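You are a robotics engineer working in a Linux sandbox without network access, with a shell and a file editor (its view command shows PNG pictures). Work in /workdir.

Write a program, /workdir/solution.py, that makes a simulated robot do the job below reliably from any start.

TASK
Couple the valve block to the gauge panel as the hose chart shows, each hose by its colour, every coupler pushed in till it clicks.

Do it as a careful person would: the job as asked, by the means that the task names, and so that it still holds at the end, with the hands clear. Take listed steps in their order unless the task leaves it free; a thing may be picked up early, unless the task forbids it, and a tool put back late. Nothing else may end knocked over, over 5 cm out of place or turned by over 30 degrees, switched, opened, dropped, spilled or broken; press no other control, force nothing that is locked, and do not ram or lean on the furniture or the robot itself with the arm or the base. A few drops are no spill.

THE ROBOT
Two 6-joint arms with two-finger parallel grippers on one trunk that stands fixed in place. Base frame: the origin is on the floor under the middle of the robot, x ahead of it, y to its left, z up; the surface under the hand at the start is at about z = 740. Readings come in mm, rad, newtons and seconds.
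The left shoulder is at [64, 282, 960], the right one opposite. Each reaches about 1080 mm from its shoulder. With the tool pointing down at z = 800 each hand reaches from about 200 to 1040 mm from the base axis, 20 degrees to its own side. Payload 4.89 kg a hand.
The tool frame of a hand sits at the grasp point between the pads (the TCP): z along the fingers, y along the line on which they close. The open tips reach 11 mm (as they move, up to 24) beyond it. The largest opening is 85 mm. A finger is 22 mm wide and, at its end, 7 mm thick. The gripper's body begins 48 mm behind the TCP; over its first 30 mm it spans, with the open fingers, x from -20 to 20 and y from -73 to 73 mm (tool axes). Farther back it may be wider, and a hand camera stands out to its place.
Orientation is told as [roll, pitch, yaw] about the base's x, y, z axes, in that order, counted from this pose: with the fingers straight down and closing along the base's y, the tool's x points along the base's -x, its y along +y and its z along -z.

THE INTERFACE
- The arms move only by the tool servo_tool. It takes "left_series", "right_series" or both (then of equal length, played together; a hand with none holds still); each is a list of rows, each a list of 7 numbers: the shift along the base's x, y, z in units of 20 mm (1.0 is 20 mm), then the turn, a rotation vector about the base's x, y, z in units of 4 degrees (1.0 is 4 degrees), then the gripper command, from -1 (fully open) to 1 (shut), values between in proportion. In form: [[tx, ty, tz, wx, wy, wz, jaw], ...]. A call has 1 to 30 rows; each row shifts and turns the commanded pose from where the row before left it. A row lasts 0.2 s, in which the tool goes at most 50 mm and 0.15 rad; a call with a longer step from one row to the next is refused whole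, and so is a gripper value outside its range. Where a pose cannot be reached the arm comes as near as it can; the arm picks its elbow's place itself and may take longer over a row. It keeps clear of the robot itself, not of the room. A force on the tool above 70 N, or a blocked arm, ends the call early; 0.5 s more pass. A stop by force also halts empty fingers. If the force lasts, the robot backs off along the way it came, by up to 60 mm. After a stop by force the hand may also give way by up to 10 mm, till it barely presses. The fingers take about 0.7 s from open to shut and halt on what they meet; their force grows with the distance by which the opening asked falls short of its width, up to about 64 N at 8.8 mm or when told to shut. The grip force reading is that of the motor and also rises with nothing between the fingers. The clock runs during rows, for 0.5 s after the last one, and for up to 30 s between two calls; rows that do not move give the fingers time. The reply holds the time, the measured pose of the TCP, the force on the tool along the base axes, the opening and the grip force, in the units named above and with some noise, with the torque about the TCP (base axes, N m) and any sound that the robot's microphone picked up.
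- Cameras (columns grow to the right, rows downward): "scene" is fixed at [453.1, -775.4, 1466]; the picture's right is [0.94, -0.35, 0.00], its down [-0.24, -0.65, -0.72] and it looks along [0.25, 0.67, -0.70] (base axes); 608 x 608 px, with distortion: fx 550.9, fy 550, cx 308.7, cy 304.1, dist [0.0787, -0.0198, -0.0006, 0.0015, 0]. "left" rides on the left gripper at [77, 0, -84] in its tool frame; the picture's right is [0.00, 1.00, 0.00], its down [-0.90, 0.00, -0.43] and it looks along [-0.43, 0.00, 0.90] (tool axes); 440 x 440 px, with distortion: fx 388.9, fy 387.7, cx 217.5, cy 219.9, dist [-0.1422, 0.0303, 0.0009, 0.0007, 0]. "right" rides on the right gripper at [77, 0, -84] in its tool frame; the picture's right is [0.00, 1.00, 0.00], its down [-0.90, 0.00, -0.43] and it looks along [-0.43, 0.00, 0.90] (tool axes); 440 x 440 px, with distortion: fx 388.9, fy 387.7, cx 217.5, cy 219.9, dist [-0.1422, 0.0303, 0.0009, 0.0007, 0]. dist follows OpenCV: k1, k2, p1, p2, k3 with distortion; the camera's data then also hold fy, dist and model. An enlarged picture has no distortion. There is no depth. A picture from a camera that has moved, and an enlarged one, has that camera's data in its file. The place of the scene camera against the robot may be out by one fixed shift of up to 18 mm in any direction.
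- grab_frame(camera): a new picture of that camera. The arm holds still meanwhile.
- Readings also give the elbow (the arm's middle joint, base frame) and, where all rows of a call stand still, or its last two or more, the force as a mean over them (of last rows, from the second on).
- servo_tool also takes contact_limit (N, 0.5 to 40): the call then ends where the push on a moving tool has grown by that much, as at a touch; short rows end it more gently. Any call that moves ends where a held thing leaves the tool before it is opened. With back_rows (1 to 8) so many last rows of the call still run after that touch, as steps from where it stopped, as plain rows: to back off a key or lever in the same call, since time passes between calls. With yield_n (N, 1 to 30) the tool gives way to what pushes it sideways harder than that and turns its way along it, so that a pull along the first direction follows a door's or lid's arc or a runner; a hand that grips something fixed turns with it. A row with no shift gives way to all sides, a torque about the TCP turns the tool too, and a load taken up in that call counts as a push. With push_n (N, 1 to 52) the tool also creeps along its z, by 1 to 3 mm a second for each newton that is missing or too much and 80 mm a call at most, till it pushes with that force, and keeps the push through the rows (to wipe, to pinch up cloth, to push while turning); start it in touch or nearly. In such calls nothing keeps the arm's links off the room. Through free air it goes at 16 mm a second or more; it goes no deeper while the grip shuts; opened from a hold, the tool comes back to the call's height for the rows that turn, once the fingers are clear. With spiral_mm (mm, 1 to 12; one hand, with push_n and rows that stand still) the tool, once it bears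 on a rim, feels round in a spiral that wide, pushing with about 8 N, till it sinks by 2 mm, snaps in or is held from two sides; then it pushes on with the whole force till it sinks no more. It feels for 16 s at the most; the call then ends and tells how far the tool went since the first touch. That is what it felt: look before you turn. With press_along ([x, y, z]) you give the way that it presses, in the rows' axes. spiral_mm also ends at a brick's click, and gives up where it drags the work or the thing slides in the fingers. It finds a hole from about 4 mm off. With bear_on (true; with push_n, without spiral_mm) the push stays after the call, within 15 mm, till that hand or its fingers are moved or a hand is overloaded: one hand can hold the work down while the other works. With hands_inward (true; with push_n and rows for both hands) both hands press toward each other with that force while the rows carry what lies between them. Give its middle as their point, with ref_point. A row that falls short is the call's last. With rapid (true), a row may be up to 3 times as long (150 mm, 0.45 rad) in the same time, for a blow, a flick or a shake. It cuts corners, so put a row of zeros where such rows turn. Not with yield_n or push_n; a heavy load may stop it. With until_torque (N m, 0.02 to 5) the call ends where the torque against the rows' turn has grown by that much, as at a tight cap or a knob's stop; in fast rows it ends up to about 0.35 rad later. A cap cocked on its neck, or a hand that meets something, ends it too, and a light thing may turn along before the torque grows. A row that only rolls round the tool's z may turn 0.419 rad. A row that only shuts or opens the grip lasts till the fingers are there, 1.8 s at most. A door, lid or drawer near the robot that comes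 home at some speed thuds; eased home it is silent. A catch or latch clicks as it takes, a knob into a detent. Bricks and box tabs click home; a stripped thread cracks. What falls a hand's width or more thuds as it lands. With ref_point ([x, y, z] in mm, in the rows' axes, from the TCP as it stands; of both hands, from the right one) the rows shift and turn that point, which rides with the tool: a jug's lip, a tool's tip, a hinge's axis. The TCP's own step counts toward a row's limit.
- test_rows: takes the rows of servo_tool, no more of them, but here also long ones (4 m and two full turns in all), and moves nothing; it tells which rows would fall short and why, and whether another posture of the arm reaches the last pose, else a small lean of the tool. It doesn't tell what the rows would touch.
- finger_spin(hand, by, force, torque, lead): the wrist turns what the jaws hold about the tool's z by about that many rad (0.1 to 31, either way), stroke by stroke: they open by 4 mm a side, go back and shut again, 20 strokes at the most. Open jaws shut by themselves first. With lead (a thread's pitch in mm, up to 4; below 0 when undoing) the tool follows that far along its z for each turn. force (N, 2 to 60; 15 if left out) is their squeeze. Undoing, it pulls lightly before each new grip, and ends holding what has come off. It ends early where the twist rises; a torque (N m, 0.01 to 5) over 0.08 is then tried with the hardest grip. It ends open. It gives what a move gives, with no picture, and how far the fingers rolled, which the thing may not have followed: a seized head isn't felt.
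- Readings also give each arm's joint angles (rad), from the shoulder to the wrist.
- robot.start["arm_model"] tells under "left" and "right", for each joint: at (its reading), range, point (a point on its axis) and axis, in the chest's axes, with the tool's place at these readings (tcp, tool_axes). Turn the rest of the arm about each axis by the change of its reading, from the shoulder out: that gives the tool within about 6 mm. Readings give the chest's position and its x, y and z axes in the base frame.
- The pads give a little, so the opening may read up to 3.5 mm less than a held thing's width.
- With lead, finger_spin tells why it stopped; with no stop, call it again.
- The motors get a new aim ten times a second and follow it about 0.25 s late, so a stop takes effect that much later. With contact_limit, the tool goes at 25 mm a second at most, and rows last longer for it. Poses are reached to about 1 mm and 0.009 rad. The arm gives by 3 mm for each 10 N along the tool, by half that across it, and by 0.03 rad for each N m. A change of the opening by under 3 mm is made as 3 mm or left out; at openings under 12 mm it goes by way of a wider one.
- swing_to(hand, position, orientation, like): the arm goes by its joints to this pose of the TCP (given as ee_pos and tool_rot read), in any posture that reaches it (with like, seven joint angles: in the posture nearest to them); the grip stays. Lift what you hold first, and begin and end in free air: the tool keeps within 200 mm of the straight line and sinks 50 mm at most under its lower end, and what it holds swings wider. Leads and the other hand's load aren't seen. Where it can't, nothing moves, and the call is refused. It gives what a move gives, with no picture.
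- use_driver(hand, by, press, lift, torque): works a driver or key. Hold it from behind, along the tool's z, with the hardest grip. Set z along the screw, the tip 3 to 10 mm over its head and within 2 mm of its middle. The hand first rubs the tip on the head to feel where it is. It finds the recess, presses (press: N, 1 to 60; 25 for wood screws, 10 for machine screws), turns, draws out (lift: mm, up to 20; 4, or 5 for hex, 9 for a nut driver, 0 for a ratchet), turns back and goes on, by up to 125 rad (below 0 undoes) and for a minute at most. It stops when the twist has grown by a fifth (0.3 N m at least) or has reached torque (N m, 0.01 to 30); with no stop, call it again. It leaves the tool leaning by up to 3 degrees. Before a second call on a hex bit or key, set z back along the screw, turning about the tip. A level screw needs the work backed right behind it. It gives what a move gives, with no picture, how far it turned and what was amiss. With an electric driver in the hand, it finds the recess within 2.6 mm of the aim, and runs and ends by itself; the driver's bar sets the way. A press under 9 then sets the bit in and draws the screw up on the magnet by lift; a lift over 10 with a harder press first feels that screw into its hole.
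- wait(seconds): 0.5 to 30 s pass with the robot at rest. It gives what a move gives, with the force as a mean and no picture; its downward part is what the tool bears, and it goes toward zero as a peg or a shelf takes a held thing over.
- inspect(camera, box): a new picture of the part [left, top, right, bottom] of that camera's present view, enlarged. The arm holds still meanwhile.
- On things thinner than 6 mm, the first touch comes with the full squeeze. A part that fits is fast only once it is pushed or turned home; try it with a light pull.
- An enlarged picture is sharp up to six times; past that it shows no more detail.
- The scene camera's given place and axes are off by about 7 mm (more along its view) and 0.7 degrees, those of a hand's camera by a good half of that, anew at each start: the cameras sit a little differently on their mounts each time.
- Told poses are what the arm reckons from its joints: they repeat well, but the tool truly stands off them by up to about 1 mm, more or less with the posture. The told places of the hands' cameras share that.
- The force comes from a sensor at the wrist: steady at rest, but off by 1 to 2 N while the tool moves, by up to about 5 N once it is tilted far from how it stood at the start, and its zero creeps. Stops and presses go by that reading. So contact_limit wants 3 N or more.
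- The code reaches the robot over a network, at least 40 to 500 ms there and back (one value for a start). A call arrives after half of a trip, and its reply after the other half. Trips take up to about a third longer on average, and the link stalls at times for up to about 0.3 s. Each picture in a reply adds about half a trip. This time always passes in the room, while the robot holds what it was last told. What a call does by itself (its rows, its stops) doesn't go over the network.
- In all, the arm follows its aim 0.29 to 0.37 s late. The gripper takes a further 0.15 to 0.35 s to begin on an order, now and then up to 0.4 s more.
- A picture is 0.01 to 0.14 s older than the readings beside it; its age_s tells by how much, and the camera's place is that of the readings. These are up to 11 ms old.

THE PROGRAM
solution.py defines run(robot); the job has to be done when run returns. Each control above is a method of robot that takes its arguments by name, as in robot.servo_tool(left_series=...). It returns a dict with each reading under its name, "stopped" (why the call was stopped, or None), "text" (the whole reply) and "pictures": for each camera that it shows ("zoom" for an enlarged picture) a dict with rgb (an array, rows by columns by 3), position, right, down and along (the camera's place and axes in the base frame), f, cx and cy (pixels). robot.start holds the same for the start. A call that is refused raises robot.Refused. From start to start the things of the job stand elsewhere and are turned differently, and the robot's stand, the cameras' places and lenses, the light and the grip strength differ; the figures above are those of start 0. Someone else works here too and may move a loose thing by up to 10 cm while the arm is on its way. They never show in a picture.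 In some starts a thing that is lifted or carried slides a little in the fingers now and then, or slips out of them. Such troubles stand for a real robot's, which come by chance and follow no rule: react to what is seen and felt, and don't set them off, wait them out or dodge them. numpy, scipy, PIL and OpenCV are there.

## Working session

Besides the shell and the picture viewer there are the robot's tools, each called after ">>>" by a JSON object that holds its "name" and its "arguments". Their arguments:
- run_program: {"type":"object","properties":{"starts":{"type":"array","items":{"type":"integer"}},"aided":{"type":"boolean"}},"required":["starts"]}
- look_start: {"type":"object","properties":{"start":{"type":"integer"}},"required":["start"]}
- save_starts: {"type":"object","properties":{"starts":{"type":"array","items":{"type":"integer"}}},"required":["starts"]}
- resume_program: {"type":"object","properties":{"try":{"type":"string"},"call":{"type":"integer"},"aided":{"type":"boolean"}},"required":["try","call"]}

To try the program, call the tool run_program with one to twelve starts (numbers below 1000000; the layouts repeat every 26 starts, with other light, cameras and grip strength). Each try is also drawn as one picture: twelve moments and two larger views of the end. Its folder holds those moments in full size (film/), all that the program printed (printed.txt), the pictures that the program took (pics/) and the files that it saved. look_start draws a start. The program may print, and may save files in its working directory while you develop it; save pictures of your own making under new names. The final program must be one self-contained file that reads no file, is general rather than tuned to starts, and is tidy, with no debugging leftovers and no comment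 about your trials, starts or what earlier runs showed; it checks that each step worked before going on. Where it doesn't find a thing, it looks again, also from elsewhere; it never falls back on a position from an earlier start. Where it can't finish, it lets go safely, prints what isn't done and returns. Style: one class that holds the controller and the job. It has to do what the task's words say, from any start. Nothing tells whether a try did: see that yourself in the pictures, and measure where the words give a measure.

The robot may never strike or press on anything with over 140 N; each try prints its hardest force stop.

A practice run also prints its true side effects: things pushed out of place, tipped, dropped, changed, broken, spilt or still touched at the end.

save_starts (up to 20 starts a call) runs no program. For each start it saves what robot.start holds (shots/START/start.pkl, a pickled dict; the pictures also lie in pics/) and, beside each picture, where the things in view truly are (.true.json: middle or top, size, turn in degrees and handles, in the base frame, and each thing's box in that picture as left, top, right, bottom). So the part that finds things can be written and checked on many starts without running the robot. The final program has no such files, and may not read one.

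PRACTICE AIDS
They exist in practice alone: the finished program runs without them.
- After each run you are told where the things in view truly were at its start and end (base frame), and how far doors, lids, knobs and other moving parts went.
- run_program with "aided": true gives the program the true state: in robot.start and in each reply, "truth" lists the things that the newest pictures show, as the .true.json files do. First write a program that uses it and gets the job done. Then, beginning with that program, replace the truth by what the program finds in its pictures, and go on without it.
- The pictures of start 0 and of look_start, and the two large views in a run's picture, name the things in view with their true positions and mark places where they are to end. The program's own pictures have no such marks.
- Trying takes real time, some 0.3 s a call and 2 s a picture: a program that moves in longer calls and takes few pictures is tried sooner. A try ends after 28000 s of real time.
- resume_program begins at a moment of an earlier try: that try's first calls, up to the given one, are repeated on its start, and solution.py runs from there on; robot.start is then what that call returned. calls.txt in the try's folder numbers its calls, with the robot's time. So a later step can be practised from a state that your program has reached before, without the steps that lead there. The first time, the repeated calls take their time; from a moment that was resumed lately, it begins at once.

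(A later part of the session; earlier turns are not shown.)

View /workdir/v/a.png

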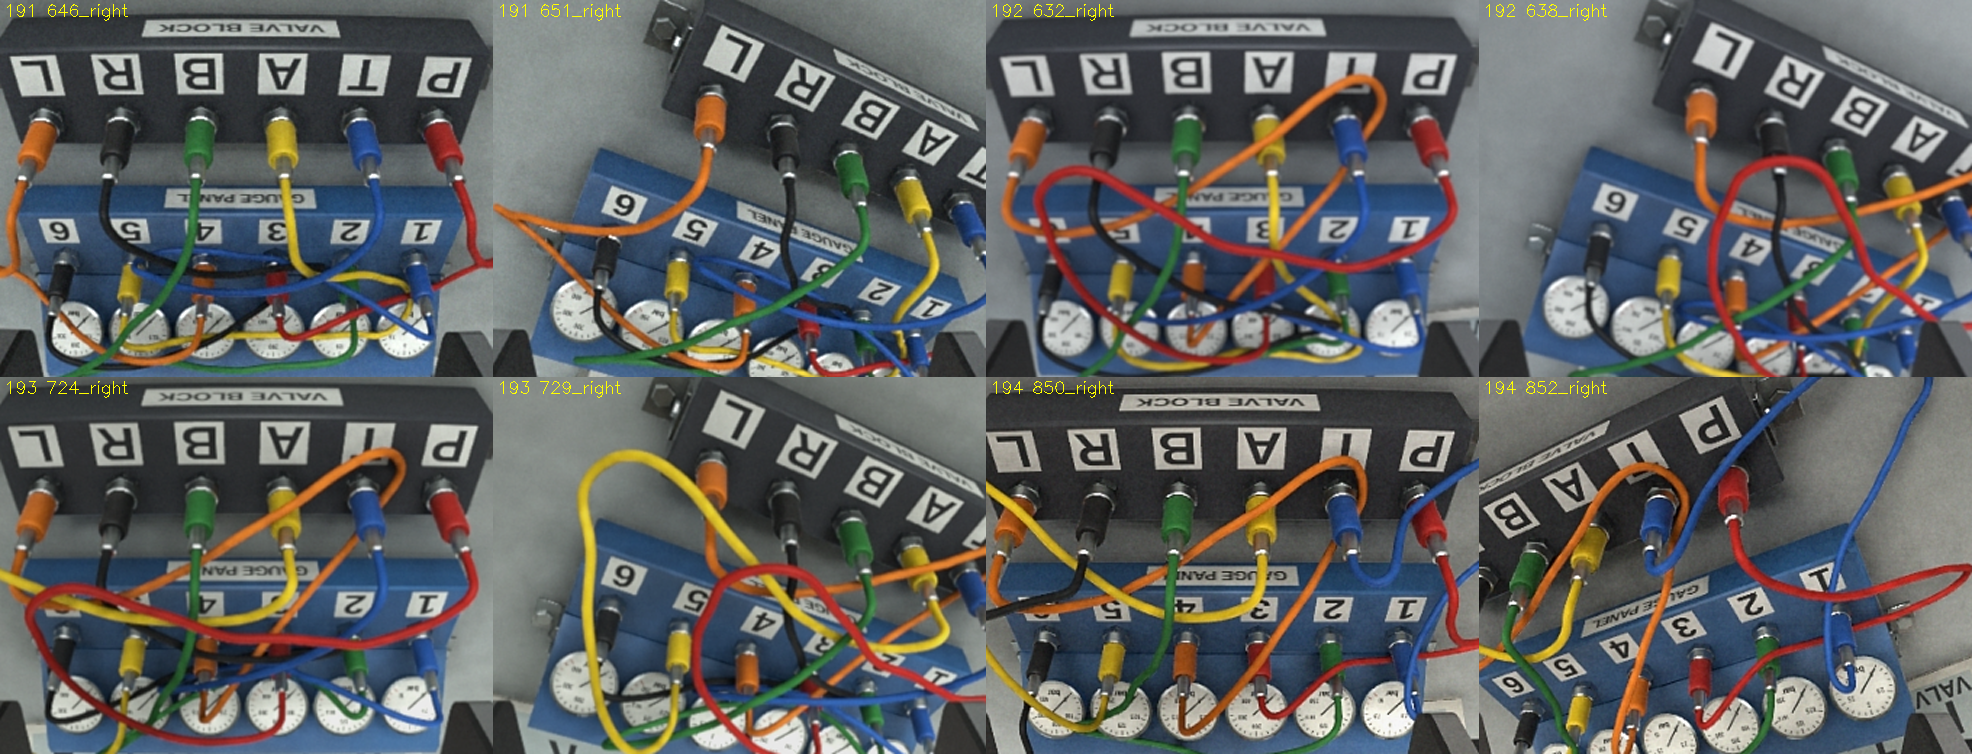

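View /workdir/v/b.png

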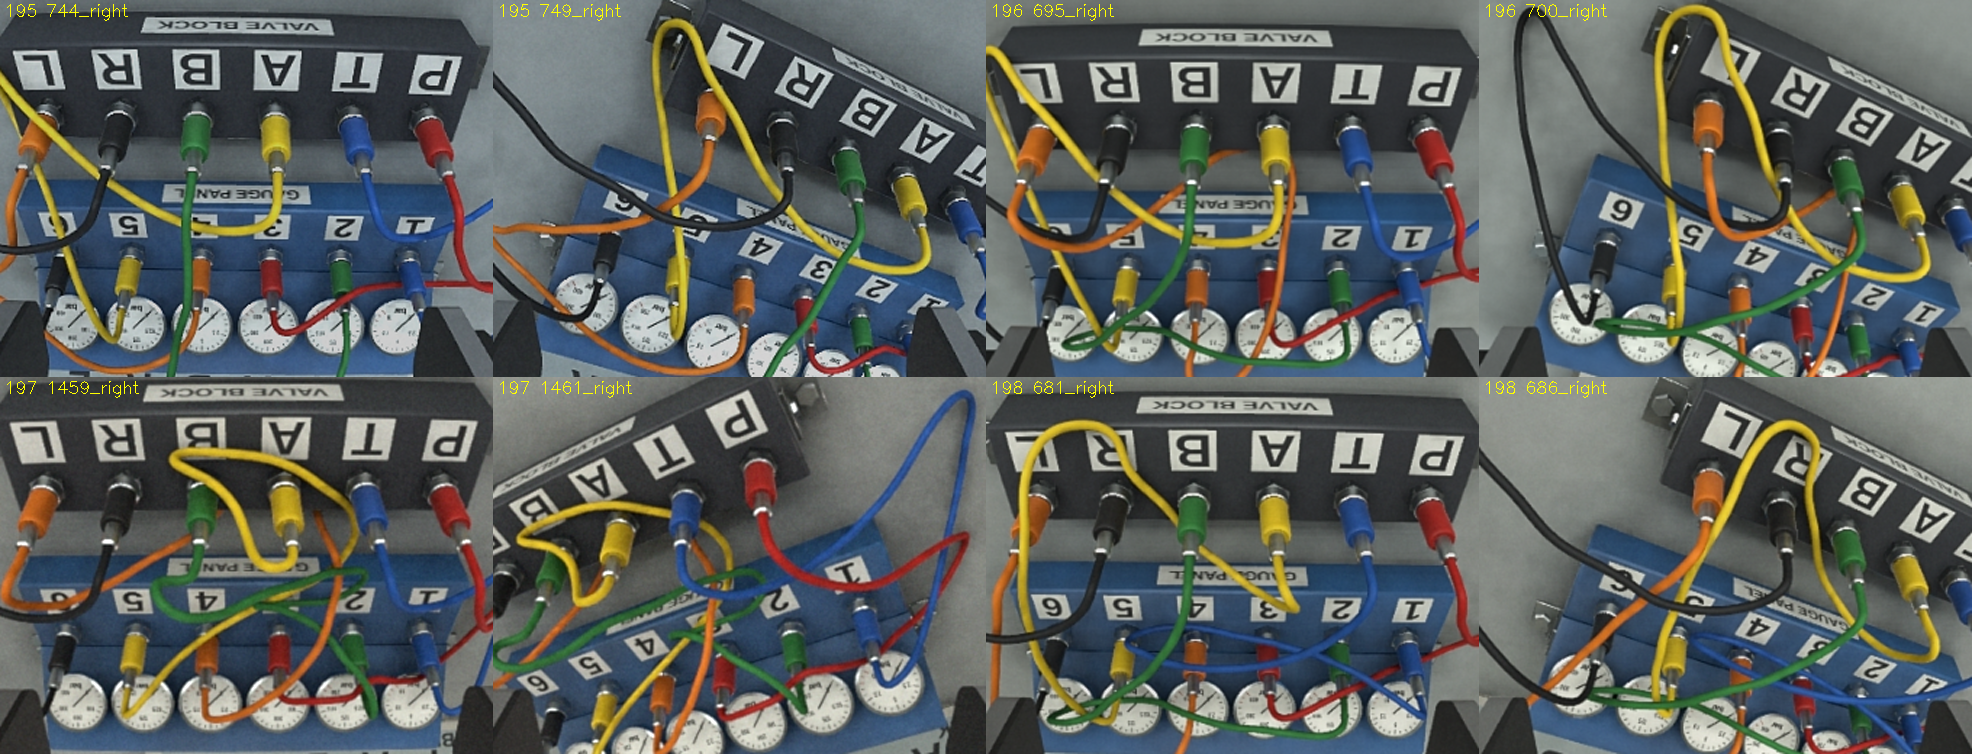

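View /workdir/v/c.png

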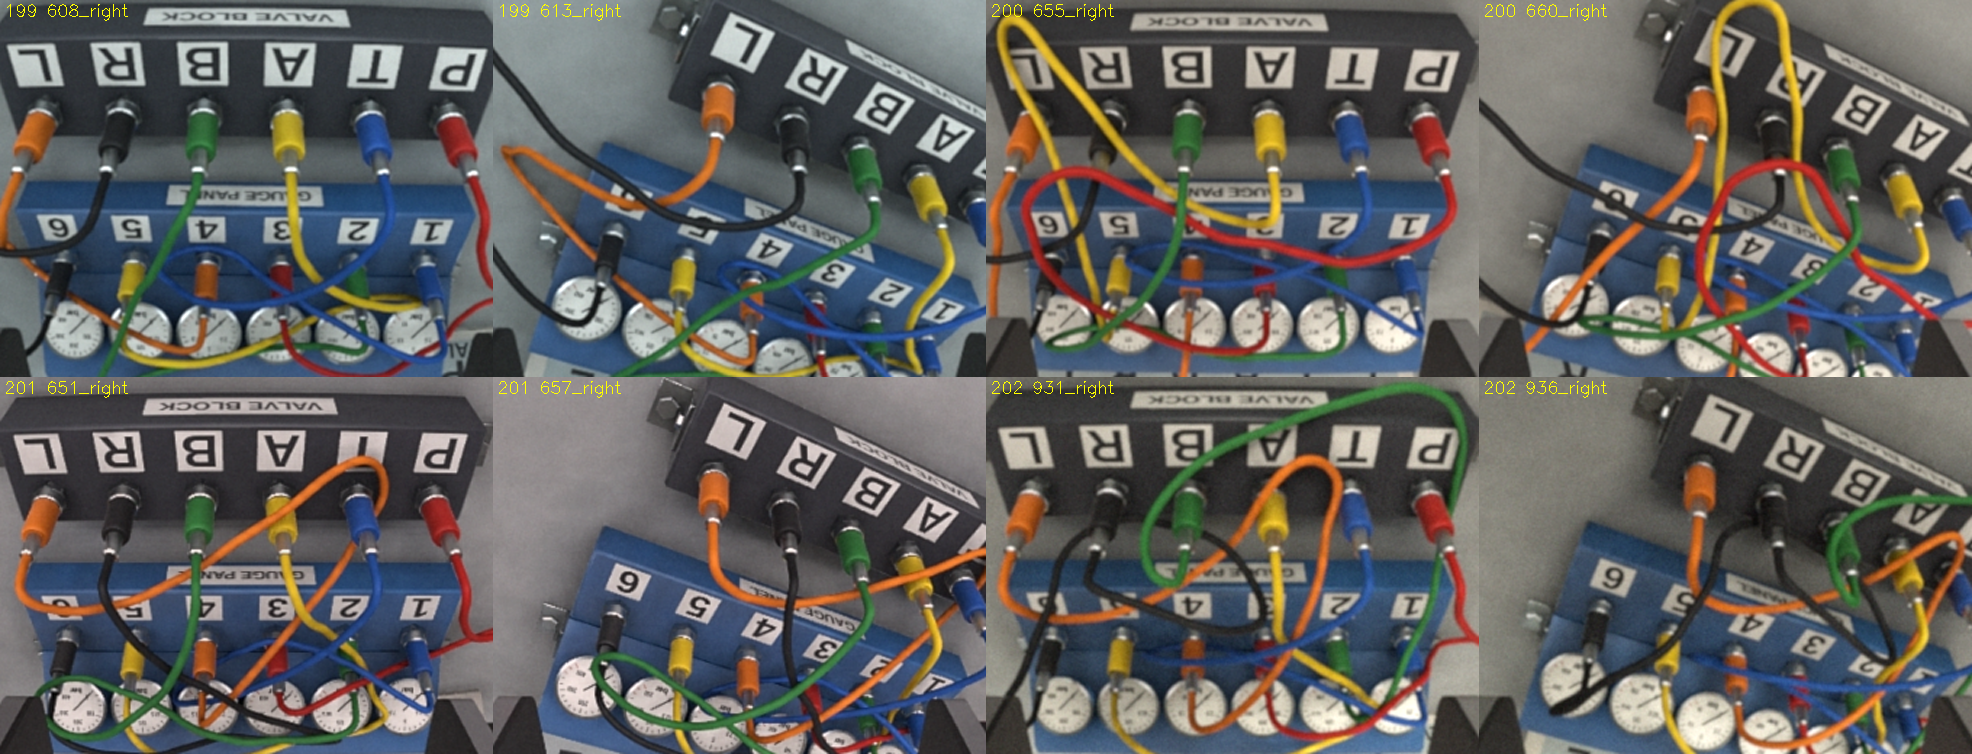

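```bash
cd /workdir && for k in "All six" "slipped" "did not click" "did not hold" "no coupler stands" "could not go on\|is caught" "fingers met" "hanging end"; do echo "$k: $(grep -l "$k" runs/041_*/printed.txt runs/042_*/printed.txt | wc -l)  $(grep -l "$k" runs/041_*/printed.txt runs/042_*/printed.txt | sed 's/.*start\([0-9]*\).*/\1/' | tr '\n' ' ')"; done; for d in runs/041_* runs/042_*; do cmp -s solution.py $d/solution.py || echo "differs $d"; done; grep -n "open(\|pickle\|truth\|^import\|^from\|^class\|^def" solution.py
```

```text
All six: 24  180 181 182 183 184 185 186 187 188 189 190 204 191 192 193 194 195 196 197 198 199 200 201 202 
slipped: 2  182 193 
did not click: 6  193 194 195 197 201 202 
did not hold: 0  
no coupler stands: 3  194 197 202 
could not go on\|is caught: 9  180 185 186 193 194 195 197 200 202 
fingers met: 7  184 187 188 204 192 195 196 
hanging end: 8  181 183 186 189 194 197 198 202 
6:import itertools
7:from collections import Counter
9:import cv2
10:import numpy as np
11:from scipy.ndimage import map_coordinates, minimum_filter1d
12:from scipy.optimize import least_squares
13:from scipy.spatial.transform import Rotation
68:class Trouble(Exception):
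72:class HoseJob:
1609:def run(robot):
```

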